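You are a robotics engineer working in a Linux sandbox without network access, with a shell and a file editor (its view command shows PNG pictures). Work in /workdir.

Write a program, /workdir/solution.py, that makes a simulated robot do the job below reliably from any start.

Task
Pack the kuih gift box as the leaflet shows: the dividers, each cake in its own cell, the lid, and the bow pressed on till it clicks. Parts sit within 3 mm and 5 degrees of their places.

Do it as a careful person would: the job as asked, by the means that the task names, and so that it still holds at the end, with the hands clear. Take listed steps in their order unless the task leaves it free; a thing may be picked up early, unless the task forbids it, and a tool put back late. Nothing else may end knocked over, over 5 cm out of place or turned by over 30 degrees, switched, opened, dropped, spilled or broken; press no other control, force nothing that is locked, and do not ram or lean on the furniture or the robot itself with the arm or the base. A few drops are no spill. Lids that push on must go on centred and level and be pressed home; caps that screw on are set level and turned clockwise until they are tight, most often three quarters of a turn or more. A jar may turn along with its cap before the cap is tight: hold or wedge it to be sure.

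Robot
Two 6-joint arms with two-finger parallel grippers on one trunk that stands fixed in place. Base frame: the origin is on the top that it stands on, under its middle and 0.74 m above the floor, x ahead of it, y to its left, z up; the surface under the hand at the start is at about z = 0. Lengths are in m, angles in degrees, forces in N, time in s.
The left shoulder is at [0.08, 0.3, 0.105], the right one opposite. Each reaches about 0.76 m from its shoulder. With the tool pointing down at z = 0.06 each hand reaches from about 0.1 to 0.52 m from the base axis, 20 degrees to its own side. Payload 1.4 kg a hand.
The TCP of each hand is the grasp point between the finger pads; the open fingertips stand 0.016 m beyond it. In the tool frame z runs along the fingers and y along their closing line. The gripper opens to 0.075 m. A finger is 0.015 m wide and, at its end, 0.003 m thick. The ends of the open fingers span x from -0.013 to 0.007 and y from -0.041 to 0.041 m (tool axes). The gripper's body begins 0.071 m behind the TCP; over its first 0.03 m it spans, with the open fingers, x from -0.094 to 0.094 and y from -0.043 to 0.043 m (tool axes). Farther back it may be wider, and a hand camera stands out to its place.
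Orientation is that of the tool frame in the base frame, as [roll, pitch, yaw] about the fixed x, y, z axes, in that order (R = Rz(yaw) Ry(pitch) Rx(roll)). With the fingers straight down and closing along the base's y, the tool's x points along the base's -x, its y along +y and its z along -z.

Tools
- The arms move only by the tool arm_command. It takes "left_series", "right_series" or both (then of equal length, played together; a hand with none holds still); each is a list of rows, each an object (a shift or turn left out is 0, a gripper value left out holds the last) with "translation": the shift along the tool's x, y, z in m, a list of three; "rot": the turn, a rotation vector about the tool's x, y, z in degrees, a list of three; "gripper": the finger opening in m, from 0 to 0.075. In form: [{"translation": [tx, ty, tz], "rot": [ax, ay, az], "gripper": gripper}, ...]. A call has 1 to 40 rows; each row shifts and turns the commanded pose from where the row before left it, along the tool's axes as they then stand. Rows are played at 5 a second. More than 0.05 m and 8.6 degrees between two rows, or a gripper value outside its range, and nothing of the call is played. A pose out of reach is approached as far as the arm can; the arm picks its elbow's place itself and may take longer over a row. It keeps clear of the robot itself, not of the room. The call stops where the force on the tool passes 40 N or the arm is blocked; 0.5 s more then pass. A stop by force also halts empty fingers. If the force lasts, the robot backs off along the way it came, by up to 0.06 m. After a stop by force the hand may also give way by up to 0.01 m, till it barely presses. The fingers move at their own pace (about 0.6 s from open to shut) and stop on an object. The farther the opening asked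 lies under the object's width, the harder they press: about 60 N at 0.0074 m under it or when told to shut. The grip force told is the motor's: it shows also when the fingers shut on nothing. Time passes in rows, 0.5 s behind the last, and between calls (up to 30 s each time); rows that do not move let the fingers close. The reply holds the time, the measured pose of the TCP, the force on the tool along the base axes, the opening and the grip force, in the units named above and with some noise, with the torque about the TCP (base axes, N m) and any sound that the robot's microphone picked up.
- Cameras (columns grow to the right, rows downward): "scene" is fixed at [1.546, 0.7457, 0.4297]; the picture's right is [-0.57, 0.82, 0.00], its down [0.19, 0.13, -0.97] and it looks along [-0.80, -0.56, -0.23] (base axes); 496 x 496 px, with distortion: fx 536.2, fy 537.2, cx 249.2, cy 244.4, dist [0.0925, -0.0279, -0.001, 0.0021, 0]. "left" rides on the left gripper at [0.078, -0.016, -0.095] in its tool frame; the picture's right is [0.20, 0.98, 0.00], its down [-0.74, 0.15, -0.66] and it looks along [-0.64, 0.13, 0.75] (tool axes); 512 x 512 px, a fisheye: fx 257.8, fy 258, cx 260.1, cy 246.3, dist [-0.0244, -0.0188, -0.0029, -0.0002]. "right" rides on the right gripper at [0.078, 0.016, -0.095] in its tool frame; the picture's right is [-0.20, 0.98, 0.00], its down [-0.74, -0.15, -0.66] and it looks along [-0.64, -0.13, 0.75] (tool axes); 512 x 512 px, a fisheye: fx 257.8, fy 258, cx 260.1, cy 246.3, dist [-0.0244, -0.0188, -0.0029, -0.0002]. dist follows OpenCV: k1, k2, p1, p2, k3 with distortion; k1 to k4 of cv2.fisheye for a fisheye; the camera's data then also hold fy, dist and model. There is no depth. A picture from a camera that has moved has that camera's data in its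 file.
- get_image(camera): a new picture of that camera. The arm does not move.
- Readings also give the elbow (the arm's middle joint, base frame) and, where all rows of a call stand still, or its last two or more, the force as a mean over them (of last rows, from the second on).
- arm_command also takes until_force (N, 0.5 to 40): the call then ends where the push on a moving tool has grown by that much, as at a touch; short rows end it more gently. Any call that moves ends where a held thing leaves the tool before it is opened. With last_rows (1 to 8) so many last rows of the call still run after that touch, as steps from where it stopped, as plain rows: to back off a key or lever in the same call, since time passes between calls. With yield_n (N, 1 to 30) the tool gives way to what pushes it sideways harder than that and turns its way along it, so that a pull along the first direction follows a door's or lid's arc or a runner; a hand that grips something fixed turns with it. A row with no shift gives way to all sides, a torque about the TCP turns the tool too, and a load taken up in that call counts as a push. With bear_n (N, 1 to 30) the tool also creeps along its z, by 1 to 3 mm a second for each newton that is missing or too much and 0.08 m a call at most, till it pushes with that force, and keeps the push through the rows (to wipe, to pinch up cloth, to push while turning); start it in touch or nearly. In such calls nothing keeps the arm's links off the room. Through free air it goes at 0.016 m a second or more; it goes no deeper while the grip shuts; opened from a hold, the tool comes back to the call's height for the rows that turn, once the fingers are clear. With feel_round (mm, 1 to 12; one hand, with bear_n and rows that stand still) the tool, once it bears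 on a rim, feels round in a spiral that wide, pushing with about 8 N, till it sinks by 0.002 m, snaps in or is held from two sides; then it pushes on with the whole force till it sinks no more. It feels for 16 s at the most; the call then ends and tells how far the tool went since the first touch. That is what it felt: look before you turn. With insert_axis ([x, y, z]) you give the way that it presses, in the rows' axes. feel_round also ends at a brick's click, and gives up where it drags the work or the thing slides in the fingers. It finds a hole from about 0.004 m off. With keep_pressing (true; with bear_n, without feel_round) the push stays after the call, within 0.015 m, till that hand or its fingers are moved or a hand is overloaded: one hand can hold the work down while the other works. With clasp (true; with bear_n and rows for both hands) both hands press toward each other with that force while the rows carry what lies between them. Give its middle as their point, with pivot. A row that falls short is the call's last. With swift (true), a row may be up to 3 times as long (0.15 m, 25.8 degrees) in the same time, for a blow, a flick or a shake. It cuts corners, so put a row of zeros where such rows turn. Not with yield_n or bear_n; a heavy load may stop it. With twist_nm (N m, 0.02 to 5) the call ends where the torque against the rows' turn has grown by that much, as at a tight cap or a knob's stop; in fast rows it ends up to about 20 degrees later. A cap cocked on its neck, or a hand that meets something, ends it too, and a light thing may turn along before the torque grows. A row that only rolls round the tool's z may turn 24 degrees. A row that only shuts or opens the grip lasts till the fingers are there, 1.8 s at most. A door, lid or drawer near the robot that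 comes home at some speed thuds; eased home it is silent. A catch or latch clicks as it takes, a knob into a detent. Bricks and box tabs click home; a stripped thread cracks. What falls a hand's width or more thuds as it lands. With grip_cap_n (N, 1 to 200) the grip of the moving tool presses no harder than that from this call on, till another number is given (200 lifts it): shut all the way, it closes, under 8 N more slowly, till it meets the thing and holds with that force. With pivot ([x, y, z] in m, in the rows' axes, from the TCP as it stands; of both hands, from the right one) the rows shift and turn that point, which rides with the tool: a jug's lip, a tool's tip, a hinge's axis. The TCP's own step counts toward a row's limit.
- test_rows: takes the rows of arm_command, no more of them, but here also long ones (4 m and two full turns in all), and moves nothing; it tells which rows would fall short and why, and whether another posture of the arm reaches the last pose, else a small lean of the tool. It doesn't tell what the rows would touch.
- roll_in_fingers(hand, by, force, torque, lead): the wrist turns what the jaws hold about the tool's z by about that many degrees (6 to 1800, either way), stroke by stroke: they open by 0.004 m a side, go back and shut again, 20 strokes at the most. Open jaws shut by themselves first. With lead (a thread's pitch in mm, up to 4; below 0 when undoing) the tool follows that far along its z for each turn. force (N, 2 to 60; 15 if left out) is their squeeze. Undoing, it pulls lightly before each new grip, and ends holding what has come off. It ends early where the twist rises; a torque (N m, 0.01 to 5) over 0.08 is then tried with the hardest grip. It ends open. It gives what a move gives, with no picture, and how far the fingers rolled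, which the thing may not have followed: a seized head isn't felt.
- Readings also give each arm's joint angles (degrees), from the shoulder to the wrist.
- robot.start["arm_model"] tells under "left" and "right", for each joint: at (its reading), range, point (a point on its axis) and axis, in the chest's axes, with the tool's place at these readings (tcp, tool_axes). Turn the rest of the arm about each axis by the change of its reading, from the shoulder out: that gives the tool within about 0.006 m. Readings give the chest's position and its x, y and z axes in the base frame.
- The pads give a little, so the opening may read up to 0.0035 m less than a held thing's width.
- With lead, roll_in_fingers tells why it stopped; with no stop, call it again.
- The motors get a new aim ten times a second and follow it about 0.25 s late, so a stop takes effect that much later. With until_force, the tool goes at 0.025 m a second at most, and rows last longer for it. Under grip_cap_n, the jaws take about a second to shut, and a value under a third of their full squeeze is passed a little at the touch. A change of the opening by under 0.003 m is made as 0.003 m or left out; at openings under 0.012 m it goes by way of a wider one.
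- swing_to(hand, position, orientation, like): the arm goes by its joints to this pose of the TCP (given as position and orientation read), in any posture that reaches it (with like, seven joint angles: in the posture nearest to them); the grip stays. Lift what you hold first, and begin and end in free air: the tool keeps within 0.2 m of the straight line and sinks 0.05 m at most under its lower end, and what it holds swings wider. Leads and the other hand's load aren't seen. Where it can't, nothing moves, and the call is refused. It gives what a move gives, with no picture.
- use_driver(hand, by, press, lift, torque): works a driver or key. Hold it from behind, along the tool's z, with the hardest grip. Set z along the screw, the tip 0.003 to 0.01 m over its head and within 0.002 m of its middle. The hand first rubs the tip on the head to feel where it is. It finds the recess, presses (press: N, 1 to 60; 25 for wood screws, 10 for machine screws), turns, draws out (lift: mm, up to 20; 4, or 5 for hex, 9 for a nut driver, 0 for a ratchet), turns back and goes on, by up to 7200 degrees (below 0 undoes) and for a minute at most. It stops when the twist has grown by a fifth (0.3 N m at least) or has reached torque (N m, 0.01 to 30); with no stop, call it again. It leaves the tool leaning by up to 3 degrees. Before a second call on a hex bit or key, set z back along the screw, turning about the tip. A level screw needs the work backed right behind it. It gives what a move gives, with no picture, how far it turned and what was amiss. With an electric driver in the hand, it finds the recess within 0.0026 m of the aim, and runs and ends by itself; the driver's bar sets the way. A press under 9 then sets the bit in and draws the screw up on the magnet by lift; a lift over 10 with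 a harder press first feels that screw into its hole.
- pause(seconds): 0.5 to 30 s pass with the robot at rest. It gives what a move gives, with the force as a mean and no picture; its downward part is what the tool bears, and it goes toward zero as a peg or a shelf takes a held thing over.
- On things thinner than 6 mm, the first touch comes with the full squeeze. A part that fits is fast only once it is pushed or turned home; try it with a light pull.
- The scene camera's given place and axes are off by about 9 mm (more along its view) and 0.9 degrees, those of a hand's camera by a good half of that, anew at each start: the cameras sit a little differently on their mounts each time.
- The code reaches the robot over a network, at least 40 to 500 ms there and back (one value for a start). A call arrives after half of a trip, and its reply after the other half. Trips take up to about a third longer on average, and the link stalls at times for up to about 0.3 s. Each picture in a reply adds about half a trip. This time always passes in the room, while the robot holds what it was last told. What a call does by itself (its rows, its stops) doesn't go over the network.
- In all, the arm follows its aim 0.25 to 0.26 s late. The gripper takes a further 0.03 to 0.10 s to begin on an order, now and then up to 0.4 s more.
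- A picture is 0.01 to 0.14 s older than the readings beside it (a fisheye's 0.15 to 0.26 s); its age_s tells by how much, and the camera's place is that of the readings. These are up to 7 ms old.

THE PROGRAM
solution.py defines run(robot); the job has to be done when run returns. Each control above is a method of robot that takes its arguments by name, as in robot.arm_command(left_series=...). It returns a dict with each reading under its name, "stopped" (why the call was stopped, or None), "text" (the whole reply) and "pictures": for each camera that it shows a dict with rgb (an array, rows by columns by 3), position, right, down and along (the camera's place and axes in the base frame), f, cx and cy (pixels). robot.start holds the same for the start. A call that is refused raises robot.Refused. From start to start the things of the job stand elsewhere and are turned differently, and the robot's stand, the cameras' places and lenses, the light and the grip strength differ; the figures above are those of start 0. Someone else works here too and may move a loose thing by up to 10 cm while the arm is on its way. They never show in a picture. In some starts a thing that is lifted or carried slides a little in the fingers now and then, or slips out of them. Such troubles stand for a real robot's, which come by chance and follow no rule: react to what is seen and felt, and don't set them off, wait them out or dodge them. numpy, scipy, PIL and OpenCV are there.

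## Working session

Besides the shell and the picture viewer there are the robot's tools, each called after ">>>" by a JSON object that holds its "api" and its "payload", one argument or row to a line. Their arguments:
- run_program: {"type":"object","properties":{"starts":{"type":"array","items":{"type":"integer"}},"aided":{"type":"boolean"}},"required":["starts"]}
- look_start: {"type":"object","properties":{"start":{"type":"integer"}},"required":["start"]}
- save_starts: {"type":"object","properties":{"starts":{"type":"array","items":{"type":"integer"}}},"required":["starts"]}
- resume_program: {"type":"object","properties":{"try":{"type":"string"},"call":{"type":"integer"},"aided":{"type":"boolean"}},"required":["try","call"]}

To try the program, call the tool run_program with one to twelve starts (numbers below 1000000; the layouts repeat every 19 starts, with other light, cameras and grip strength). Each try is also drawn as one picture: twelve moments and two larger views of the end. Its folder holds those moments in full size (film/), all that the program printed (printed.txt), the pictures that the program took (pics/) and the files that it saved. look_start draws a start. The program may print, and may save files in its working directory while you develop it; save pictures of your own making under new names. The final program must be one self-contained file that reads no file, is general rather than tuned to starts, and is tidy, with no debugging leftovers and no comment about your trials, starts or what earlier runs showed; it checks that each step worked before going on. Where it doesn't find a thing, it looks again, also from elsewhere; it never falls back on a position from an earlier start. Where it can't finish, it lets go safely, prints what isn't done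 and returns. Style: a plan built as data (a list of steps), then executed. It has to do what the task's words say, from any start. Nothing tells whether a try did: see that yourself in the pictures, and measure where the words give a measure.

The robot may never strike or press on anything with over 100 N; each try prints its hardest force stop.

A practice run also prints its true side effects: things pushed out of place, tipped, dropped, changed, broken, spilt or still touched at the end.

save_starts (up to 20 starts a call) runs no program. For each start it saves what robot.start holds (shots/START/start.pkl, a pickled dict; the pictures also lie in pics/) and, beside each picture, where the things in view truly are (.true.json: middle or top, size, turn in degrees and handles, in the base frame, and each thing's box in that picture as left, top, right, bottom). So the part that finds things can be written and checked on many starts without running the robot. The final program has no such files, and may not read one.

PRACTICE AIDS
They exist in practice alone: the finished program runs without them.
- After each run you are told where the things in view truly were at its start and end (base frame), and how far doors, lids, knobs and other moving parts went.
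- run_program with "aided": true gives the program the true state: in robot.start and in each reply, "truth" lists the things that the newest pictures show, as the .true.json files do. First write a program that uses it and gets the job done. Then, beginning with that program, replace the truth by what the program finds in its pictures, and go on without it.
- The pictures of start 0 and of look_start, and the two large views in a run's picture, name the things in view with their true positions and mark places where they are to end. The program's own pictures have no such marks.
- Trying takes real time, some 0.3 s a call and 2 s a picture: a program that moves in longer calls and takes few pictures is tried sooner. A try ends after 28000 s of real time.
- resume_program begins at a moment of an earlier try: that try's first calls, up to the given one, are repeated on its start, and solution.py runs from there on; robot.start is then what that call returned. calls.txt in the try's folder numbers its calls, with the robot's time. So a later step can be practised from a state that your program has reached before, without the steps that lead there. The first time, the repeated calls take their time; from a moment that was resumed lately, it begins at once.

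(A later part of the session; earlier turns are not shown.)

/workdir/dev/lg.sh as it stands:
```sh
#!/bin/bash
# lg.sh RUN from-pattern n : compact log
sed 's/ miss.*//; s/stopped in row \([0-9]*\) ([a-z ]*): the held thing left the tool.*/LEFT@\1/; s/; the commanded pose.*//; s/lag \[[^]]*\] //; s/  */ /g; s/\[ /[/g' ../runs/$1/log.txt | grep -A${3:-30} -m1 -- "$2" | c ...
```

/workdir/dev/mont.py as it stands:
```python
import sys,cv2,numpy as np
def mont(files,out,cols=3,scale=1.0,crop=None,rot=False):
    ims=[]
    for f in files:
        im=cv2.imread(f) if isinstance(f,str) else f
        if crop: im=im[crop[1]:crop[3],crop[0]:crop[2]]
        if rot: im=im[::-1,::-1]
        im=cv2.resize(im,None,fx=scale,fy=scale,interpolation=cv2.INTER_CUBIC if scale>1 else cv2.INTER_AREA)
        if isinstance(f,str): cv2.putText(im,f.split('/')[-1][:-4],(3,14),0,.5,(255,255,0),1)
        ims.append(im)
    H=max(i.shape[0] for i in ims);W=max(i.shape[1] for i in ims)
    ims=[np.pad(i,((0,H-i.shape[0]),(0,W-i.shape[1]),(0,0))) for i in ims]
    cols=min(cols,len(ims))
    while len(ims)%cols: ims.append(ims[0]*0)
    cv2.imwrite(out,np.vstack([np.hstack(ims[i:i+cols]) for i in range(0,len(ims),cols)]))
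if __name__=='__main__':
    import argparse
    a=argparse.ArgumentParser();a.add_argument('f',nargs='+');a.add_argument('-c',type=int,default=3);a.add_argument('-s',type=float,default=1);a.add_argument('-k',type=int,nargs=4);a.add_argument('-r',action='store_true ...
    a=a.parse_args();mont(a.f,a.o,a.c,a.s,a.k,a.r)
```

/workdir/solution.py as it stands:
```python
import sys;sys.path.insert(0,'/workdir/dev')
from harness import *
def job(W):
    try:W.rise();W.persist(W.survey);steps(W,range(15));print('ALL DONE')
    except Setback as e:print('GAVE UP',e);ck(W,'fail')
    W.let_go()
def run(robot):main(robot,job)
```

>>> {"api": "run_program", "payload": {
  "starts": [28,31,32,33,34,36],
  "aided": true
}}

```text
start 28: the program ran to its end; ended at 653 s after 441 calls; force stops 0; side effects: none; picture: runs/071_start28/film.png
truly, at the start (base frame, m): gift box middle [0.559, 0.216, 0.019], turned 70.0 degrees; yellow divider middle [0.794, 0.191, 0.017], turned -176.0 degrees; yellow divider middle [0.796, 0.16, 0.017], turned -176.0 degrees; white divider middle [0.798, 0.128, 0.017], turned -176.0 degrees; white divider middle [0.8, 0.096, 0.017], turned -176.0 degrees; yellow tapioca cake middle [0.256, 0.047, 0.018], turned 158.0 degrees; pink layer cake middle [0.338, 0.09, 0.018], turned 165.0 degrees; blue rice cake middle [0.193, 0.066, 0.018], turned 161.0 degrees; green rice cake middle [0.319, 0.027, 0.018], turned 168.0 degrees; red bean cake middle [0.212, 0.129, 0.017], turned 164.0 degrees; green rice cake middle [0.3, -0.036, 0.018], turned 160.0 degrees; blue rice cake middle [0.173, 0.003, 0.018], turned 167.0 degrees; pink layer cake middle [0.275, 0.11, 0.018], turned 163.0 degrees; yellow tapioca cake middle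 [0.236, -0.016, 0.018], turned 159.0 degrees; clear lid middle [0.558, -0.036, 0.016], turned -88.0 degrees; ribbon bow middle [0.369, -0.192, 0.018], turned 148.0 degrees
truly, at the end (base frame, m): gift box middle [0.373, 0.289, 0.019], turned 113.0 degrees; yellow divider middle [0.401, 0.3, 0.017], turned 113.0 degrees; yellow divider middle [0.345, 0.277, 0.017], turned 113.0 degrees; white divider middle [0.385, 0.261, 0.017], turned -157.0 degrees; white divider middle [0.361, 0.317, 0.017], turned -157.0 degrees; yellow tapioca cake middle [0.452, 0.257, 0.02], turned -157.0 degrees; pink layer cake middle [0.316, 0.264, 0.02], turned -157.0 degrees; blue rice cake middle [0.404, 0.369, 0.02], turned -157.0 degrees; green rice cake middle [0.396, 0.233, 0.02], turned 112.0 degrees; red bean cake middle [0.373, 0.288, 0.019], turned 180.0 degrees; green rice cake middle [0.347, 0.346, 0.02], turned 113.0 degrees; blue rice cake middle [0.341, 0.209, 0.02], turned -67.0 degrees; pink layer cake middle [0.429, 0.312, 0.02], turned -157.0 degrees; yellow tapioca cake middle [0.291, 0.321, 0.02], turned -157.0 degrees; clear lid middle [0.374, 0.289, 0.042], turned -67.0 degrees; ribbon bow middle [0.374, 0.289, 0.061], turned -171.0 degrees
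Setback: the yellow cake is not where it was
ALL DONE
SCORE 15 parts, worst gc 2.3 mm, gc 1 deg | 0.9 0.1 0.1 0.1 1.0 2.0 1.4 0.8 1.3 0.3 0.8 2.3 1.0 1.0 1.0
real 755s cpu 73s looks 129 calls 440

start 31: the program ran to its end; ended at 809 s after 466 calls; force stops 0; side effects: none; picture: runs/071_start31/film.png
truly, at the start (base frame, m): gift box middle [0.525, 0.142, 0.019], turned 0.0 degrees; yellow divider middle [0.753, 0.171, 0.017], turned 177.0 degrees; yellow divider middle [0.751, 0.139, 0.017], turned 177.0 degrees; white divider middle [0.75, 0.107, 0.017], turned 177.0 degrees; white divider middle [0.748, 0.075, 0.017], turned 177.0 degrees; yellow tapioca cake middle [0.271, 0.001, 0.018], turned 167.0 degrees; pink layer cake middle [0.346, 0.056, 0.018], turned 174.0 degrees; blue rice cake middle [0.206, 0.01, 0.018], turned 170.0 degrees; green rice cake middle [0.337, -0.009, 0.018], turned 177.0 degrees; red bean cake middle [0.216, 0.076, 0.017], turned 173.0 degrees; green rice cake middle [0.327, -0.074, 0.018], turned 169.0 degrees; blue rice cake middle [0.196, -0.055, 0.018], turned 176.0 degrees; pink layer cake middle [0.281, 0.066, 0.018], turned 172.0 degrees; yellow tapioca cake middle [0.262, -0.065, 0.018], turned 168.0 degrees; clear lid middle [0.715, -0.147, 0.016], turned -73.0 degrees; ribbon bow middle [0.375, -0.218, 0.018], turned -71.0 degrees
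truly, at the end (base frame, m): gift box middle [0.373, 0.236, 0.019], turned -29.0 degrees; yellow divider middle [0.358, 0.21, 0.017], turned 151.0 degrees; yellow divider middle [0.388, 0.263, 0.017], turned 151.0 degrees; white divider middle [0.346, 0.252, 0.017], turned -119.0 degrees; white divider middle [0.4, 0.222, 0.017], turned -119.0 degrees; yellow tapioca cake middle [0.288, 0.213, 0.02], turned 151.0 degrees; pink layer cake middle [0.402, 0.29, 0.02], turned -119.0 degrees; blue rice cake middle [0.396, 0.154, 0.02], turned -119.0 degrees; green rice cake middle [0.319, 0.266, 0.02], turned 151.0 degrees; red bean cake middle [0.372, 0.236, 0.019], turned -118.0 degrees; green rice cake middle [0.425, 0.207, 0.02], turned 151.0 degrees; blue rice cake middle [0.348, 0.318, 0.02], turned -119.0 degrees; pink layer cake middle [0.342, 0.183, 0.02], turned -119.0 degrees; yellow tapioca cake middle [0.455, 0.26, 0.02], turned -119.0 degrees; clear lid middle [0.374, 0.237, 0.042], turned -29.0 degrees; ribbon bow middle [0.374, 0.237, 0.061], turned -30.0 degrees
ALL DONE
SCORE 15 parts, worst yc 2.2 mm, yd 0 deg | 0.7 0.4 1.3 0.9 2.2 1.0 0.9 1.5 1.2 1.5 0.8 1.5 1.0 1.4 1.4
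real 866s cpu 80s looks 131 calls 465

start 32: the program ran to its end; ended at 881 s after 516 calls; force stops 0; side effects: none; picture: runs/071_start32/film.png
truly, at the start (base frame, m): gift box middle [0.491, 0.072, 0.019], turned -87.0 degrees; yellow divider middle [0.772, 0.148, 0.017], turned 158.0 degrees; yellow divider middle [0.76, 0.118, 0.017], turned 158.0 degrees; white divider middle [0.748, 0.088, 0.017], turned 158.0 degrees; white divider middle [0.736, 0.059, 0.017], turned 158.0 degrees; yellow tapioca cake middle [0.216, 0.031, 0.018], turned -175.0 degrees; pink layer cake middle [0.27, 0.108, 0.018], turned -168.0 degrees; blue rice cake middle [0.151, 0.02, 0.018], turned -172.0 degrees; green rice cake middle [0.281, 0.043, 0.018], turned -165.0 degrees; red bean cake middle [0.14, 0.085, 0.017], turned -169.0 degrees; green rice cake middle [0.292, -0.022, 0.018], turned -173.0 degrees; blue rice cake middle [0.162, -0.045, 0.018], turned -166.0 degrees; pink layer cake middle [0.205, 0.096, 0.018], turned -170.0 degrees; yellow tapioca cake middle [0.227, -0.034, 0.018], turned -174.0 degrees; clear lid middle [0.763, -0.252, 0.016], turned -174.0 degrees; ribbon bow middle [0.46, -0.148, 0.018], turned -77.0 degrees
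truly, at the end (base frame, m): gift box middle [0.436, 0.131, 0.019], turned -69.0 degrees; yellow divider middle [0.408, 0.12, 0.017], turned 111.0 degrees; yellow divider middle [0.465, 0.142, 0.017], turned 111.0 degrees; white divider middle [0.426, 0.16, 0.017], turned -159.0 degrees; white divider middle [0.448, 0.103, 0.017], turned -159.0 degrees; yellow tapioca cake middle [0.515, 0.097, 0.02], turned -159.0 degrees; pink layer cake middle [0.493, 0.154, 0.02], turned -69.0 degrees; blue rice cake middle [0.401, 0.053, 0.02], turned -159.0 degrees; green rice cake middle [0.458, 0.076, 0.02], turned -159.0 degrees; red bean cake middle [0.437, 0.131, 0.019], turned -129.0 degrees; green rice cake middle [0.414, 0.189, 0.02], turned -159.0 degrees; blue rice cake middle [0.471, 0.21, 0.02], turned -69.0 degrees; pink layer cake middle [0.379, 0.11, 0.02], turned -69.0 degrees; yellow tapioca cake middle [0.357, 0.167, 0.02], turned -159.0 degrees; clear lid middle [0.437, 0.133, 0.042], turned -159.0 degrees; ribbon bow middle [0.461, -0.148, 0.018], turned -79.0 degrees
Setback: the hand was stopped
Setback: the yellow cake is not where it was
Setback: the bow is not seen
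Setback: the bow is not seen
Setback: the bow is not seen
Setback: the bow is not seen
Setback: the bow is not seen
Setback: the bow is not seen
Setback: the bow is not seen
GAVE UP too many setbacks
SCORE 15 parts, worst rb 283.4 mm, yd 0 deg | 0.5 0.5 1.1 1.2 1.1 0.9 1.1 0.9 0.8 0.2 2.0 1.1 1.0 2.2 283.4
real 968s cpu 111s looks 152 calls 515

start 33: the program ran to its end; ended at 756 s after 435 calls; force stops 0; side effects: none; picture: runs/071_start33/film.png
truly, at the start (base frame, m): gift box middle [0.477, 0.005, 0.019], turned -86.0 degrees; yellow divider middle [0.68, 0.188, 0.017], turned -170.0 degrees; yellow divider middle [0.685, 0.156, 0.017], turned -170.0 degrees; white divider middle [0.691, 0.125, 0.017], turned -170.0 degrees; white divider middle [0.696, 0.093, 0.017], turned -170.0 degrees; yellow tapioca cake middle [0.227, -0.036, 0.018], turned 170.0 degrees; pink layer cake middle [0.298, 0.024, 0.018], turned 177.0 degrees; blue rice cake middle [0.161, -0.03, 0.018], turned 173.0 degrees; green rice cake middle [0.292, -0.042, 0.018], turned 180.0 degrees; red bean cake middle [0.167, 0.036, 0.017], turned 176.0 degrees; green rice cake middle [0.287, -0.108, 0.018], turned 172.0 degrees; blue rice cake middle [0.155, -0.096, 0.018], turned 179.0 degrees; pink layer cake middle [0.233, 0.03, 0.018], turned 175.0 degrees; yellow tapioca cake middle [0.221, -0.102, 0.018], turned 171.0 degrees; clear lid middle [0.803, -0.099, 0.016], turned -169.0 degrees; ribbon bow middle [0.376, -0.211, 0.018], turned 115.0 degrees
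truly, at the end (base frame, m): gift box middle [0.457, 0.079, 0.019], turned -72.0 degrees; yellow divider middle [0.467, 0.05, 0.017], turned -162.0 degrees; yellow divider middle [0.448, 0.108, 0.017], turned -162.0 degrees; white divider middle [0.486, 0.088, 0.017], turned 108.0 degrees; white divider middle [0.428, 0.069, 0.017], turned 108.0 degrees; yellow tapioca cake middle [0.418, 0.003, 0.02], turned -162.0 degrees; pink layer cake middle [0.476, 0.022, 0.02], turned -162.0 degrees; blue rice cake middle [0.534, 0.041, 0.02], turned -162.0 degrees; green rice cake middle [0.398, 0.06, 0.02], turned -72.0 degrees; red bean cake middle [0.457, 0.079, 0.019], turned -147.0 degrees; green rice cake middle [0.514, 0.098, 0.02], turned -72.0 degrees; blue rice cake middle [0.381, 0.116, 0.02], turned 108.0 degrees; pink layer cake middle [0.437, 0.137, 0.02], turned -162.0 degrees; yellow tapioca cake middle [0.495, 0.157, 0.02], turned -72.0 degrees; clear lid middle [0.458, 0.079, 0.042], turned -162.0 degrees; ribbon bow middle [0.458, 0.079, 0.061], turned 151.0 degrees
Setback: the white divider is not where it was
Setback: the yellow divider is not seen
ALL DONE
SCORE 15 parts, worst bc 2.3 mm, yd 0 deg | 0.6 0.4 0.4 0.6 0.9 1.6 1.0 1.2 1.2 2.3 1.0 1.0 0.0 1.0 1.0
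real 855s cpu 109s looks 129 calls 434

start 34: the program ran to its end; ended at 789 s after 423 calls; force stops 0; side effects: none; picture: runs/071_start34/film.png
truly, at the start (base frame, m): gift box middle [0.526, 0.06, 0.019], turned 4.0 degrees; yellow divider middle [0.797, 0.199, 0.017], turned 141.0 degrees; yellow divider middle [0.777, 0.174, 0.017], turned 141.0 degrees; white divider middle [0.757, 0.149, 0.017], turned 141.0 degrees; white divider middle [0.736, 0.124, 0.017], turned 141.0 degrees; yellow tapioca cake middle [0.243, 0.053, 0.018], turned 142.0 degrees; pink layer cake middle [0.334, 0.073, 0.018], turned 149.0 degrees; blue rice cake middle [0.187, 0.089, 0.018], turned 145.0 degrees; green rice cake middle [0.298, 0.017, 0.018], turned 152.0 degrees; red bean cake middle [0.223, 0.144, 0.017], turned 148.0 degrees; green rice cake middle [0.263, -0.038, 0.018], turned 144.0 degrees; blue rice cake middle [0.152, 0.033, 0.018], turned 151.0 degrees; pink layer cake middle [0.278, 0.109, 0.018], turned 147.0 degrees; yellow tapioca cake middle [0.207, -0.003, 0.018], turned 143.0 degrees; clear lid middle [0.73, -0.203, 0.016], turned -21.0 degrees; ribbon bow middle [0.398, -0.215, 0.018], turned -54.0 degrees
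truly, at the end (base frame, m): gift box middle [0.435, -0.077, 0.019], turned 61.0 degrees; yellow divider middle [0.42, -0.103, 0.017], turned 150.0 degrees; yellow divider middle [0.45, -0.051, 0.017], turned 151.0 degrees; white divider middle [0.462, -0.092, 0.017], turned -120.0 degrees; white divider middle [0.408, -0.061, 0.017], turned -120.0 degrees; yellow tapioca cake middle [0.243, 0.053, 0.018], turned 142.0 degrees; pink layer cake middle [0.334, 0.073, 0.018], turned 149.0 degrees; blue rice cake middle [0.413, 0.005, 0.02], turned 151.0 degrees; green rice cake middle [0.487, -0.107, 0.02], turned 61.0 degrees; red bean cake middle [0.435, -0.078, 0.019], turned 117.0 degrees; green rice cake middle [0.263, -0.038, 0.018], turned 144.0 degrees; blue rice cake middle [0.152, 0.033, 0.018], turned 151.0 degrees; pink layer cake middle [0.465, -0.023, 0.02], turned 151.0 degrees; yellow tapioca cake middle [0.518, -0.055, 0.02], turned 150.0 degrees; clear lid middle [0.675, -0.187, 0.016], turned -19.0 degrees; ribbon bow middle [0.398, -0.215, 0.018], turned -54.0 degrees
Setback: the box is not where it was
Setback: the yellow divider is not seen
Setback: the pink cake is not seen
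Setback: the pink cake is not seen
Setback: the pink cake is not seen
Setback: the pink cake is not seen
Setback: the pink cake is not seen
Setback: the green cake is not where it was
Setback: the green cake is not seen
Setback: the green cake is not where it was
Setback: the green cake is not where it was
Setback: the green cake is not seen
Setback: the green cake is not where it was
Setback: the green cake is not seen
Setback: the green cake is not where it was
Setback: the green cake is not seen
Setback: the green cake is not where it was
Setback: the green cake is not seen
Setback: the green cake is not where it was
GAVE UP too many setbacks
real 844s cpu 119s looks 137 calls 423

start 36: the program ran to its end; ended at 833 s after 501 calls; force stops 0; side effects: none; picture: runs/071_start36/film.png
truly, at the start (base frame, m): gift box middle [0.481, 0.041, 0.019], turned 111.0 degrees; yellow divider middle [0.76, 0.198, 0.017], turned 151.0 degrees; yellow divider middle [0.744, 0.17, 0.017], turned 151.0 degrees; white divider middle [0.729, 0.142, 0.017], turned 151.0 degrees; white divider middle [0.713, 0.114, 0.017], turned 151.0 degrees; yellow tapioca cake middle [0.222, -0.092, 0.018], turned 173.0 degrees; pink layer cake middle [0.29, -0.028, 0.018], turned -180.0 degrees; blue rice cake middle [0.156, -0.09, 0.018], turned 176.0 degrees; green rice cake middle [0.288, -0.094, 0.018], turned -177.0 degrees; red bean cake middle [0.158, -0.024, 0.017], turned 179.0 degrees; green rice cake middle [0.286, -0.16, 0.018], turned 175.0 degrees; blue rice cake middle [0.154, -0.156, 0.018], turned -178.0 degrees; pink layer cake middle [0.224, -0.026, 0.018], turned 178.0 degrees; yellow tapioca cake middle [0.22, -0.158, 0.018], turned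 174.0 degrees; clear lid middle [0.768, -0.083, 0.016], turned 175.0 degrees; ribbon bow middle [0.423, -0.171, 0.018], turned -74.0 degrees
truly, at the end (base frame, m): gift box middle [0.326, 0.126, 0.019], turned 85.0 degrees; yellow divider middle [0.329, 0.156, 0.017], turned 175.0 degrees; yellow divider middle [0.324, 0.095, 0.017], turned 175.0 degrees; white divider middle [0.356, 0.122, 0.017], turned 85.0 degrees; white divider middle [0.296, 0.128, 0.017], turned 85.0 degrees; yellow tapioca cake middle [0.26, 0.069, 0.02], turned 175.0 degrees; pink layer cake middle [0.331, 0.186, 0.02], turned 175.0 degrees; blue rice cake middle [0.381, 0.06, 0.02], turned -95.0 degrees; green rice cake middle [0.264, 0.131, 0.02], turned -95.0 degrees; red bean cake middle [0.327, 0.125, 0.019], turned -160.0 degrees; green rice cake middle [0.387, 0.121, 0.02], turned -94.0 degrees; blue rice cake middle [0.271, 0.192, 0.02], turned -95.0 degrees; pink layer cake middle [0.321, 0.064, 0.02], turned 175.0 degrees; yellow tapioca cake middle [0.392, 0.181, 0.02], turned -95.0 degrees; clear lid middle [0.328, 0.127, 0.042], turned 175.0 degrees; ribbon bow middle [0.328, 0.127, 0.061], turned -44.0 degrees
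Setback: the yellow cake does not sit right
ALL DONE
SCORE 15 parts, worst cl 2.2 mm, gc 1 deg | 0.5 0.9 1.4 0.8 1.6 0.5 0.8 1.3 0.5 0.5 1.3 0.4 1.4 2.2 2.2
real 946s cpu 129s looks 145 calls 500
```

```bash
cd /workdir/dev; grep -n "CK\|SETBACK" ../runs/071_start32/log.txt | tr '\n' ';'; echo; W=200 ./lg.sh 071_start32 "CK 14" 34
```

```text
23:CK 0 22;123:CK 1 111;150:CK 2 135;179:CK 3 161;208:CK 4 187;256:CK 5 227;279:CK 6 247;300:CK 7 265;321:CK 8 283;346:CK 9 305;375:CK 10 331;397:CK 11 350;418:CK 12 368;428:SETBACK the hand was stopped;435:SETBACK the yellow cake is not where it was;462:CK 13 405;517:CK 14 447;536:SETBACK the bow is not seen;545:SETBACK the bow is not seen;554:SETBACK the bow is not seen;564:SETBACK the bow is not seen;573:SETBACK the bow is not seen;582:SETBACK the bow is not seen;592:SETBACK the bow is not seen;593:SETBACK too many setbacks;594:CK fail 508;
CK 14 447
WAY bow right 1.3 tilt 35 at [1.3 4.9 28.5]
 448 t731 r 12 p [446.3 -153.4 81.4] F [3.5 1.6 0.4] w61.6 g0.0 
look 130 right bow:95/210/2987/97 
 450 t734 r 7 p [458.4 -149.2 42.8] F [-2.6 -1.3 1.2] w61.6 g0.1 
look 131 right bow:91/200/4135/73 
 452 t736 r 4 p [461.2 -147.3 30.2] F [-2.1 -0.8 1.4] w61.6 g0.1 
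 453 t737 r 3 p [458.4 -147.8 28. ] F [-0.3 -0.1 -0.4] w61.6 g0.0 
 454 t738 r 3 p [459.3 -149. 28. ] F [0.5 0.1 -0.5] w61.6 g0.1 
 455 t739 r 3 p [458.2 -149.3 27.7] F [-3.2 -0.6 -0.2] w61.6 g0.0 
 456 t740 r 3 p [459.2 -149.6 28.9] F [-1.5 -0.4 -1.2] w61.6 g0.0 
 457 t742 r 2 p [459.2 -149.6 28.9] F [0.5 0.7 -0. ] w52.6 g0.1 
 458 t744 r 5 p [459.3 -149.7 29.2] F [-0. 0.3 0.2] w33.8 g3.0 
 459 t746 r 8 p [459.6 -149.7 78.3] F [-0.5 0.4 -0.9] w33.8 g3.3 
look 132 right bow:68/170/2996/84 inhand [13.4 0. 26.4 -122.3 -93.8 38.6]
 461 t751 r 16 p [438.2 128.6 122.6] F [0.8 0.7 0.3] w33.8 g3.0 
look 133 right bow:43/166/2957/67 lid:88/1419/3256/121 inhand [13.4 0. 26.4 -122.3 -93.8 38.6]
 463 t753 r 6 p [434.9 131.2 98.6] F [-1.3 -3.5 -0.1] w43.9 g8.4 
look 134 right bow:44/210/4056/67 lid:88/1554/4550/128 inhand [13.4 0. 26.4 -122.3 -93.8 38.6]
SETBACK the bow is not seen
 465 t755 r 4 p [434.9 131.3 99. ] F [2. 2. 0.4] w44.3 g8.4 
 466 t762 r 29 p [255.7 -334.9 319.6] F [0.3 1.1 0.4] w44.3 g8.0 
look 135 right bow:75/202/4110/90 inhand [13.9 0. 26.3 -122. -93.6 39. ]
WAY bow right 0.5 tilt 35 at [1. 3.8 29.5]
 468 t769 r 29 p [437.2 130.6 126.6] F [-4.3 -5.1 -1.9] w44.3 g8.0 
look 136 right bow:49/202/4155/66 lid:89/1402/2744/118 inhand [13.9 0. 26.3 -122. -93.6 39. ]
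 470 t771 r 6 p [435.4 130.4 96.9] F [3.6 3.5 2.2] w44.3 g7.1 
look 137 right bow:50/206/4069/65 lid:89/1510/4441/131 inhand [13.9 0. 26.3 -122. -93.6 39. ]
SETBACK the bow is not seen
 472 t773 r 4 p [435.1 130.3 96.9] F [2.2 2.3 0.8] w44.3 g7.9 
 473 t780 r 29 p [256.1 -333.2 320. ] F [0.7 0.4 2.6] w44.3 g7.6 
look 138 right bow:82/202/4099/90 inhand [13.9 0. 26.4 -121.9 -93.6 39.1]
WAY bow right 0.5 tilt 36 at [1. 3.9 29.6]
 475 t786 r 29 p [435.9 129.2 125.5] F [-2.5 -3.1 -0.4] w44.3 g7.3 
look 139 right bow:47/204/4128/68 lid:90/1399/3013/121 inhand [13.9 0. 26.4 -121.9 -93.6 39.1]
```

```bash
cd /workdir/dev; grep -n "CK\|SETBACK" ../runs/071_start34/log.txt | tr '\n' ';'; echo; W=200 ./lg.sh 071_start34 "CK 5" 60
```

```text
23:CK 0 22;29:SETBACK the box is not where it was;105:SETBACK the yellow divider is not seen;126:CK 1 109;156:CK 2 136;186:CK 3 163;214:CK 4 188;282:CK 5 246;286:SETBACK the pink cake is not seen;292:SETBACK the pink cake is not seen;298:SETBACK the pink cake is not seen;304:SETBACK the pink cake is not seen;312:SETBACK the pink cake is not seen;352:CK 6 303;376:CK 7 324;398:CK 8 343;403:SETBACK the green cake is not where it was;407:SETBACK the green cake is not seen;413:SETBACK the green cake is not where it was;418:SETBACK the green cake is not where it was;425:SETBACK the green cake is not seen;454:CK 9 386;460:SETBACK the green cake is not where it was;467:SETBACK the green cake is not seen;476:SETBACK the green cake is not where it was;481:SETBACK the green cake is not seen;489:SETBACK the green cake is not where it was;496:SETBACK the green cake is not seen;504:SETBACK the green cake is not where it was;505:SETBACK too many setbacks;506:CK fail 422;
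CK 5 246
WAY pink cake right 1.2 tilt 20 at [0. 3.9 21.5]
 247 t468 r 10 p [321.4 64.6 81.7] F [2.5 2.6 0.3] w50.4 g0.2 
look 74 right pc:47/220/3220/28 MISSED yd,pc 
SETBACK the pink cake is not seen
 249 t471 r 4 p [323.3 45.7 117.2] F [0.5 1.1 -0.1] w50.4 g0.1 
look 75 right pc:50/186/2264/77 
WAY pink cake right 1.2 tilt 20 at [0. 3.9 21.5]
 251 t474 r 4 p [318.9 63.1 78.7] F [-1.7 -2.5 0. ] w50.4 g0.2 
look 76 right pc:47/220/3244/32 MISSED pc 
SETBACK the pink cake is not seen
 253 t477 r 8 p [318.8 56.5 111.5] F [-0.4 -0.9 -1.8] w50.4 g0.1 
look 77 right pc:45/192/2594/93 
WAY pink cake right 1.2 tilt 20 at [0. 3.9 21.5]
 255 t480 r 8 p [262.6 100.2 82.5] F [0. -0.9 0.3] w50.4 g0.1 
look 78 right pc:47/216/3086/21 MISSED pc 
SETBACK the pink cake is not seen
 257 t483 r 4 p [256.8 66.8 110.1] F [2.5 5.2 2.1] w50.4 g0.0 
look 79 right pc:71/184/2231/79 MISSED pc 
WAY pink cake right 1.2 tilt 20 at [0. 3.9 21.5]
 259 t485 r 4 p [319.7 62.9 82. ] F [-3.4 -4. -2. ] w50.4 g0.1 
look 80 right pc:46/216/3121/27 MISSED pc 
SETBACK the pink cake is not seen
 261 t488 r 4 p [317.6 51. 109.7] F [3. 4.2 1.7] w50.4 g0.1 
look 81 right pc:41/190/2390/3 MISSED pc 
 263 t491 r 7 p [326.9 61.9 109.9] F [-3.5 -4.6 -2.5] w50.4 g0.0 
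look 82 right pc:71/196/2668/117 
WAY pink cake right 1.2 tilt 20 at [0. 3.9 21.5]
 265 t494 r 8 p [262.9 99.3 78.4] F [2.8 5.3 0.8] w50.4 g0.0 
look 83 right pc:50/220/3214/28 MISSED pc 
SETBACK the pink cake is not seen
 267 t498 r 8 p [266.4 94.7 106.1] F [-0.7 -1.4 -1. ] w50.4 g0.0 
look 84 right pc:44/198/2735/86 MISSED pc 
 269 t501 r 7 p [266.5 87.1 109.1] F [0.9 2.8 0.4] w50.4 g0.0 
look 85 right pc:49/192/2385/30 MISSED pc 
 271 t503 r 3 p [258.5 79.6 108. ] F [2.4 3.9 1.3] w50.4 g0.0 
look 86 right pc:44/192/2416/2 MISSED pc 
 273 t507 l 10 p [271.5 304. 323.6] F [-0.9 2. -2.2] w74.5 g0.1 
look 87 left MISSED pc 
 275 t510 l 8 p [326.7 352.8 250. ] F [-2. -0.8 -3. ] w74.5 g0.0 
look 88 left MISSED pc 
 277 t513 l 8 p [249.7 303.3 323.5] F [0.3 -0.1 1.3] w74.5 g0.0 
 278 t517 r 16 p [269. -297.2 322.2] F [0.6 1.5 -2.5] w75.0 g0.1 
look 89 right MISSED pc 
 280 t520 r 10 p [277.1 -136.4 248.2] F [-0.6 -0.7 -1.3] w50.0 g0.0 
look 90 right MISSED yd 
WAY pink cake right 1.3 tilt 28 at [0. 4.6 21.6]
 282 t524 l 10 p [202.3 433.7 322.2] F [1.4 -1.2 0.4] w74.5 g0.2 
 283 t527 r 12 p [259.8 96.2 79.5] F [-0.3 -2. 0.9] w50.0 g0.1 
look 91 right pc:64/224/3264/48 MISSED yd 
 285 t530 r 7 p [265.1 106.9 41. ] F [1.1 -0.3 0.8] w50.0 g0.1 
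look 92 right pc:63/244/4865/46 MISSED yd 
 287 t533 r 4 p [265.8 108.5 27. ] F [0.3 0.8 1.4] w50.0 g0.1 
 288 t534 r 3 p [267.3 106.9 25.1] F [-0.3 0.4 1.2] w50.0 g0.0 
 289 t536 r 3 p [266.7 106.5 24.5] F [-0.6 -1.8 -0.5] w50.0 g0.0 
 290 t537 r 3 p [266.7 107.9 27.1] F [-0.7 -2.3 -0.9] w50.0 g0.1 
 291 t538 r 3 p [266.8 108.2 27.1] F [0.7 1.6 1.2] w50.0 g0.1 
 292 t540 r 2 p [266.6 107.9 26.1] F [1.1 1.8 0.7] w39.0 g0.1 
 293 t542 r 5 p [266.2 107.5 24.8] F [-0. -0.3 0.1] w30.4 g1.5 
 294 t544 r 8 p [264.8 106.3 70.5] F [-0.5 0.2 -1.1] w30.5 g2.9 
look 93 right pc:85/166/4539/56 MISSED yd inhand [7.8 -0. 19.1 -112.8 -112.8 26.1]
```

```bash
cd /workdir/dev; R=../runs/071_start32; python3 mont.py $R/L132.jpg $R/L133.jpg $R/L134.jpg $R/L135.jpg -c 4 -s 1 -k 300 480 760 1000; cp v.png v1.png; R=../runs/071_start34; python3 mont.py $R/L074.jpg $R/L075.jpg $R/L078.jpg $R/L081.jpg -c 4 -s 1 -k 300 400 760 920; W=200 ./lg.sh 071_start34 "CK 9" 40; cat dbg.py
```

```text
CK 9 386
WAY green cake right 1.1 tilt 12 at [0. 3.2 21.1]
 387 t715 r 16 p [248.1 -43.9 82.3] F [2.8 2.7 0.9] w49.9 g0.1 
look 123 right gc:46/300/3072/70 
 389 t718 r 7 p [250.5 -38.3 40.6] F [2.5 2.1 1.2] w49.9 g0.0 
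look 124 right gc:61/338/4979/51 
SETBACK the green cake is not where it was
 391 t722 r 8 p [249. -38.1 90.1] F [1.8 2.7 -1. ] w49.9 g0.1 
WAY green cake right 1.0 tilt 12 at [0. 3.2 21.1]
 392 t724 r 4 p [206.3 -49.2 81.7] F [2.8 3. 1. ] w49.9 g0.1 
look 125 right gc:8/216/2956/49 
 394 t727 r 7 p [207.7 -44.1 41.4] F [-0.8 0. 2.6] w49.9 g0.0 
look 126 right gc:13/266/4598/31 MISSED gc 
SETBACK the green cake is not seen
 396 t731 r 8 p [207. -43.8 90.9] F [-0.1 0.5 -1.5] w49.9 g0.1 
 397 t733 r 8 p [219.7 -49.4 110.5] F [-0.7 -1.3 -1. ] w49.9 g0.0 
look 127 right gc:33/228/2460/108 
WAY green cake right 1.0 tilt 12 at [0. 3.2 21.1]
 399 t737 r 8 p [247.7 -42.3 80.5] F [0.1 0.4 1. ] w49.9 g0.1 
look 128 right gc:80/278/3134/74 
 401 t740 r 7 p [252.1 -37.3 39.8] F [1.8 3.8 1.3] w49.9 g0.1 
look 129 right gc:61/340/5084/51 
SETBACK the green cake is not where it was
 403 t744 r 8 p [252.3 -37.8 88.5] F [2.6 3.8 -0.2] w49.9 g0.0 
WAY green cake right 1.2 tilt 28 at [0. 4.6 21.6]
 404 t746 r 7 p [202.1 -55.9 80.2] F [1.9 0.8 0.2] w49.9 g0.1 
look 130 right gc:18/220/3035/66 MISSED gc 
SETBACK the green cake is not seen
 406 t750 r 10 p [222.5 -22.8 106.4] F [-2. -3.4 -1.6] w49.9 g0.0 
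look 131 right gc:35/226/2460/109 MISSED yd,pc 
WAY green cake right 1.0 tilt 12 at [0. 3.2 21.1]
 408 t754 r 9 p [245.8 -41.1 81.3] F [1.7 3.6 0.7] w49.9 g0.0 
look 132 right gc:78/272/3094/80 MISSED yd 
 410 t757 r 7 p [251.1 -37.6 40.2] F [-2.7 -3.3 -0.5] w49.9 g0.1 
look 133 right gc:51/278/4975/53 MISSED yd 
SETBACK the green cake is not where it was
 412 t761 r 8 p [251.5 -38.3 89.5] F [-0.2 -0.5 -0.6] w49.9 g0.0 
WAY green cake right 1.0 tilt 12 at [0. 3.2 21.1]
 413 t762 r 4 p [205.8 -49.8 79.4] F [2.1 1.8 0.8] w49.9 g0.0 
look 134 right gc:57/270/3237/46 MISSED yd 
 415 t766 r 7 p [207.4 -44. 41. ] F [0.1 0.4 1.9] w49.9 g0.1 
import numpy as np,cv2
def short(t):return ''.join(w[0] for w in t.kind.split()) if ' ' in t.kind else t.kind
def tracks(W,only=None):return ' '.join('%s:%d/%d/%d/%d'%(short(t),t.latest.share*100,t.latest.length,t.latest.area,t.latest.agrees*100) for t in (only or W.things) if hasattr(t,'latest') and t.latest.length>0)
def draw(W,a,S,scale=2):
    v=a.view;im=cv2.resize((255*np.clip(v.image[...,::-1]/255.,0,1)**.8).astype(np.uint8),None,fx=scale,fy=scale,interpolation=cv2.INTER_CUBIC)
    for t in W.found():
        pose=S.inv(a.camera.pose)@t.pose;o=S.Outline(v,t.shape,pose,a.scene(W.found(t)))
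        for p in v.project(S.apply(pose,o.points)):
            cv2.circle(im,tuple(int(x) for x in np.round(((p+.5)*scale-.5)*16)),12,(255,255,0) if t.seen==W.looks else (0,0,255),-1,cv2.LINE_AA,4)
    return im[::-1,::-1].copy()
class Brief:
    def __init__(s,m):s.share,s.length,s.area,s.agrees=m.share,m.length,m.area,m.agrees
```

View /workdir/dev/v1.png

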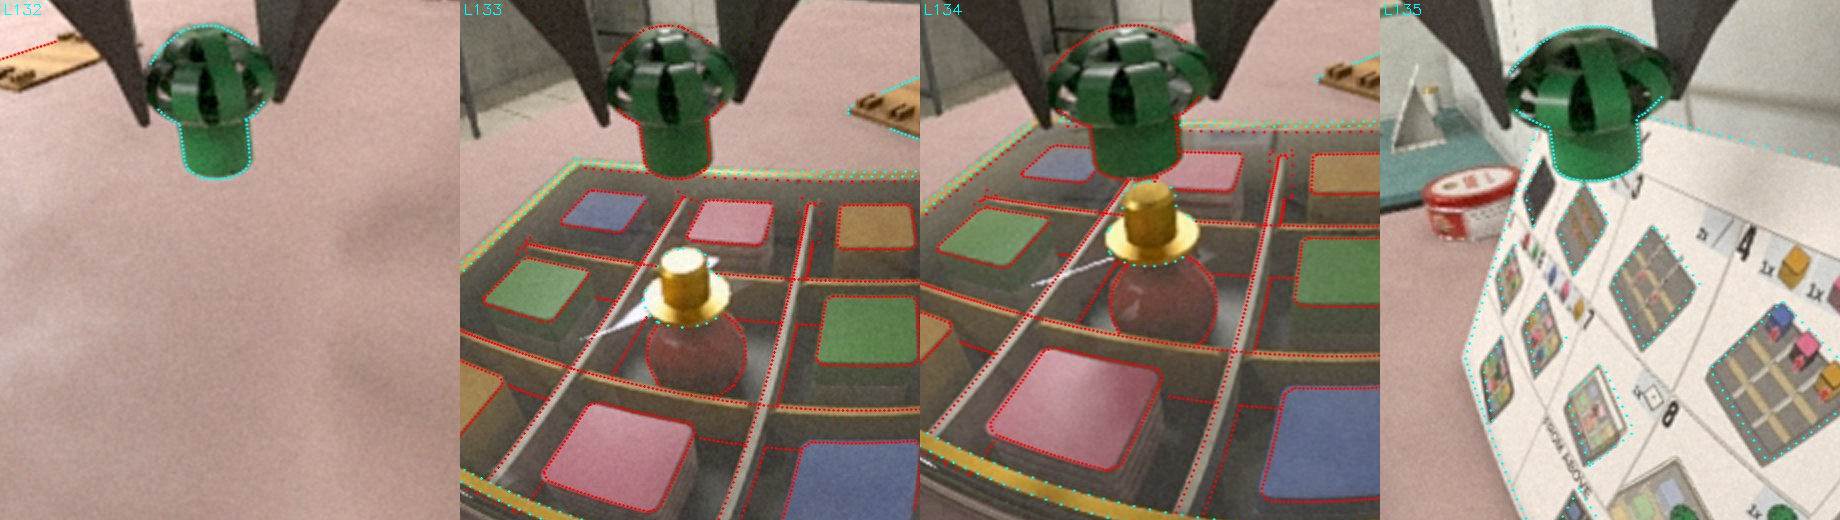

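View /workdir/dev/v.png

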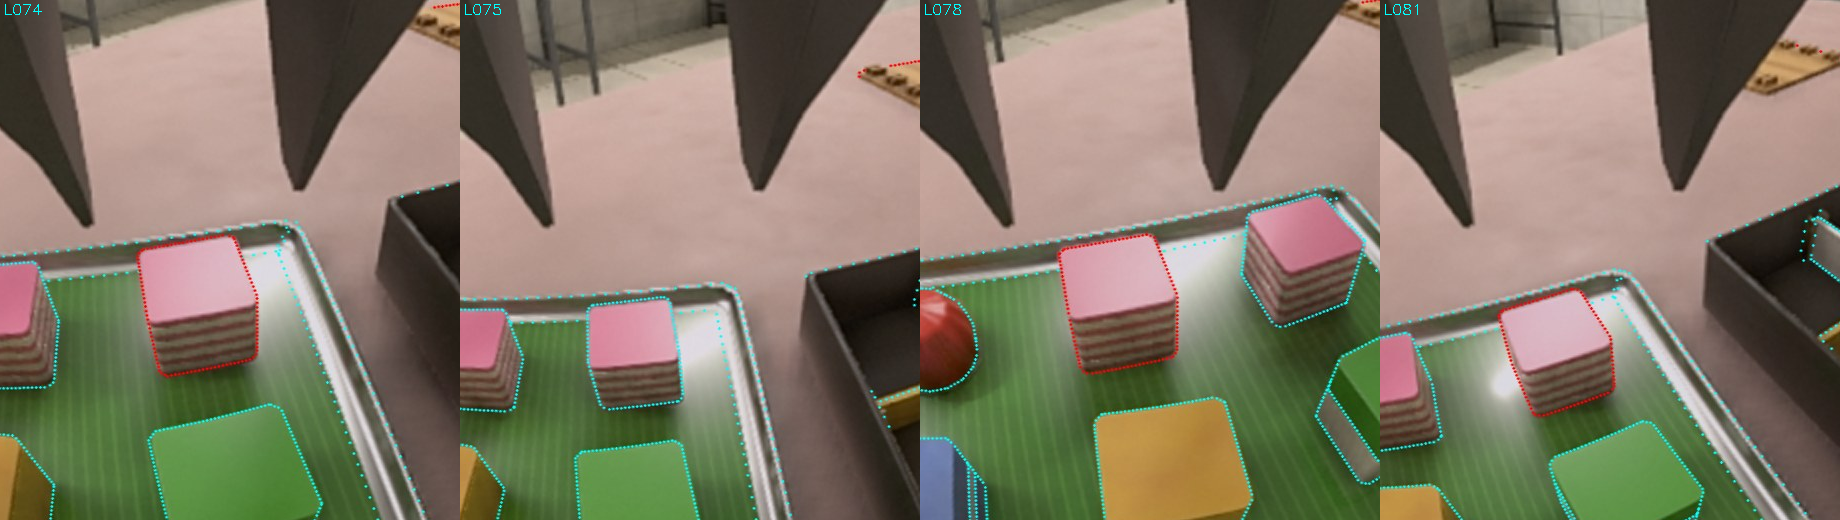

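```bash
cd /workdir/dev; R=../runs/071_start34; python3 mont.py $R/L123.jpg $R/L124.jpg $R/L125.jpg $R/L126.jpg $R/L127.jpg $R/L128.jpg $R/L129.jpg $R/L130.jpg -c 4 -s 1 -k 300 480 760 1000; ls; cat er.py rl.py rec.py
```

```text
__pycache__
ag.py
all.txt
arm0.py
arm1.py
arm2.py
base.py
box1.pkl
box1.py
box2.pkl
box2.py
build.py
col1.py
dall.sh
data.py
dbg.py
det1.py
dry.py
eb.py
eb2.py
ed.py
el.py
er.py
ev1.py
f.sh
fing1.py
fing2.py
fing3.py
fing4.py
fr1.py
fr2.py
geo.py
geo2.py
grips.py
harness.py
hdbg.py
jl.py
jl2.py
k2.py
kin.py
lay.png
lay3.py
lay4.py
layouts.py
layouts2.py
leaf1.py
lg.sh
m0.png
m12.png
m18.png
m6.png
models.py
mont.py
o21.pkl
o26.pkl
off.py
plot.py
px.pkl
rec.py
rect.py
res.sh
rk.py
rk2.py
rk3.py
rl.py
rows.py
rp.py
score.py
sdbg.py
sim.py
sol.py
src
stiff.py
sur1.py
t.py
tint1.py
top.py
tr.py
v.png
v1.png
vis.py
why.py
world.pkl
x1.py
x2.py
x3.py
x4.py
xf.py
xg.py
xg_cake.py
xh.py
xh2.py
xr.py
xs.py
z.png
"""replays steps of aided tries and tells estimate minus truth (ahead, left, up as the camera looks), relative to a reference thing"""
from harness import *
import re
NAMES=dict(bow='bow',lid='lid',box='gift box')
MID=dict(bow=.018,lid=.016,box=.019)
def truth_of(R,t):
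    key=NAMES.get(t.kind) or (t.kind if t.family=='divider' else t.kind.split()[0]);tr=R.log[R.n-1][2].get('truth',[])
    c=[x for x in tr if key in x['name'] and (t.family!='cake' or 'cake' in x['name'])]
    est=apply(t.pose,[(0,0,MID.get(t.kind,.011 if t.family=='divider' else .013 if 'red' in t.kind else .014))])[0]
    if not c:return None
    x=min(c,key=lambda x:norm(x['centre']-est));return est-x['centre'],x
def replay(run,k,each,ks=None):
    R=Replay(f'/workdir/runs/{run}/rec.pkl');W=load(f'/workdir/runs/{run}/ck_{k}.pkl',R)
    m=re.search(r"resume='(.*?)'",open(f'/workdir/runs/{run}/solution.py').read())
    first=int(re.search(r'CK \w+ (\d+)',open(f'/workdir/runs/{run}/log.txt').read()).group(1)) if m else 0
    R.n=CFG['base']-first;CFG.update(base=first,out='/tmp/rp',draw=False);old=World.look;LOG.clear()
    def look(W,arm,*w):
        r=old(W,arm,*w);each(W,R,arm,w);return r
    World.look=look
    try:
        for j in ks or [k]:W.do(PLAN,j)
    except (Replay.End,Setback) as e:pass
    finally:World.look=old
    return W
def heading(arm):return about(2,np.arctan2(*arm.camera.pose[1::-1,2]))[:3,:3]
"""rl.py RUN k look0 look1: replays a try from checkpoint k with the current code, as far as the calls agree."""
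from harness import *
import os,re
run,k,a,b=sys.argv[1],sys.argv[2],int(sys.argv[3]),int(sys.argv[4])
R=Replay(f'/workdir/runs/{run}/rec.pkl');W=load(f'/workdir/runs/{run}/ck_{k}.pkl',R)
m=re.search(r"resume='(.*?)'",open(f'/workdir/runs/{run}/solution.py').read())
first=int(re.search(r'CK \w+ (\d+)',open(f'/workdir/runs/{run}/log.txt').read()).group(1)) if m else 0
R.n=CFG['base']-first;CFG.update(base=first,out='/tmp/rp');os.makedirs('/tmp/rp',exist_ok=True)
old=World.look
def look(W,arm,*w):
    r=old(W,arm,*w)
    if W.looks>=b:raise Replay.End()
    return r
World.look=look
try:steps(W,range(int(k),15))
except (Replay.End,Setback) as e:print('end',e)
for l in LOG:
    if not l.startswith(' ') and not(l.startswith('look') and int(l.split()[1])<a):print(l[:200])
"""dev only: records every reply, so that a try can be replayed offline."""
import pickle,time,traceback,numpy as np,cv2
class Recorder:
    def __init__(s,robot):s.robot=robot;s.start=robot.start;s.Refused=robot.Refused;s.log=[];s.truth={}
    def __getattr__(s,name):
        def call(**kw):
            r=getattr(s.robot,name)(**kw);s.log.append((name,kw,r));return r
        return call
    def save(s):pickle.dump((s.start,s.log),open('rec.pkl','wb'))
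class Replay:
    class Refused(Exception):pass
    class End(BaseException):pass
    def __init__(s,path):s.start,s.log=pickle.load(open(path,'rb'));s.n=0
    def __getattr__(s,name):
        def call(**kw):
            if s.n>=len(s.log) or s.log[s.n][0]!=name:raise Replay.End(s.n)
            s.n+=1;return s.log[s.n-1][2]
        return call
```

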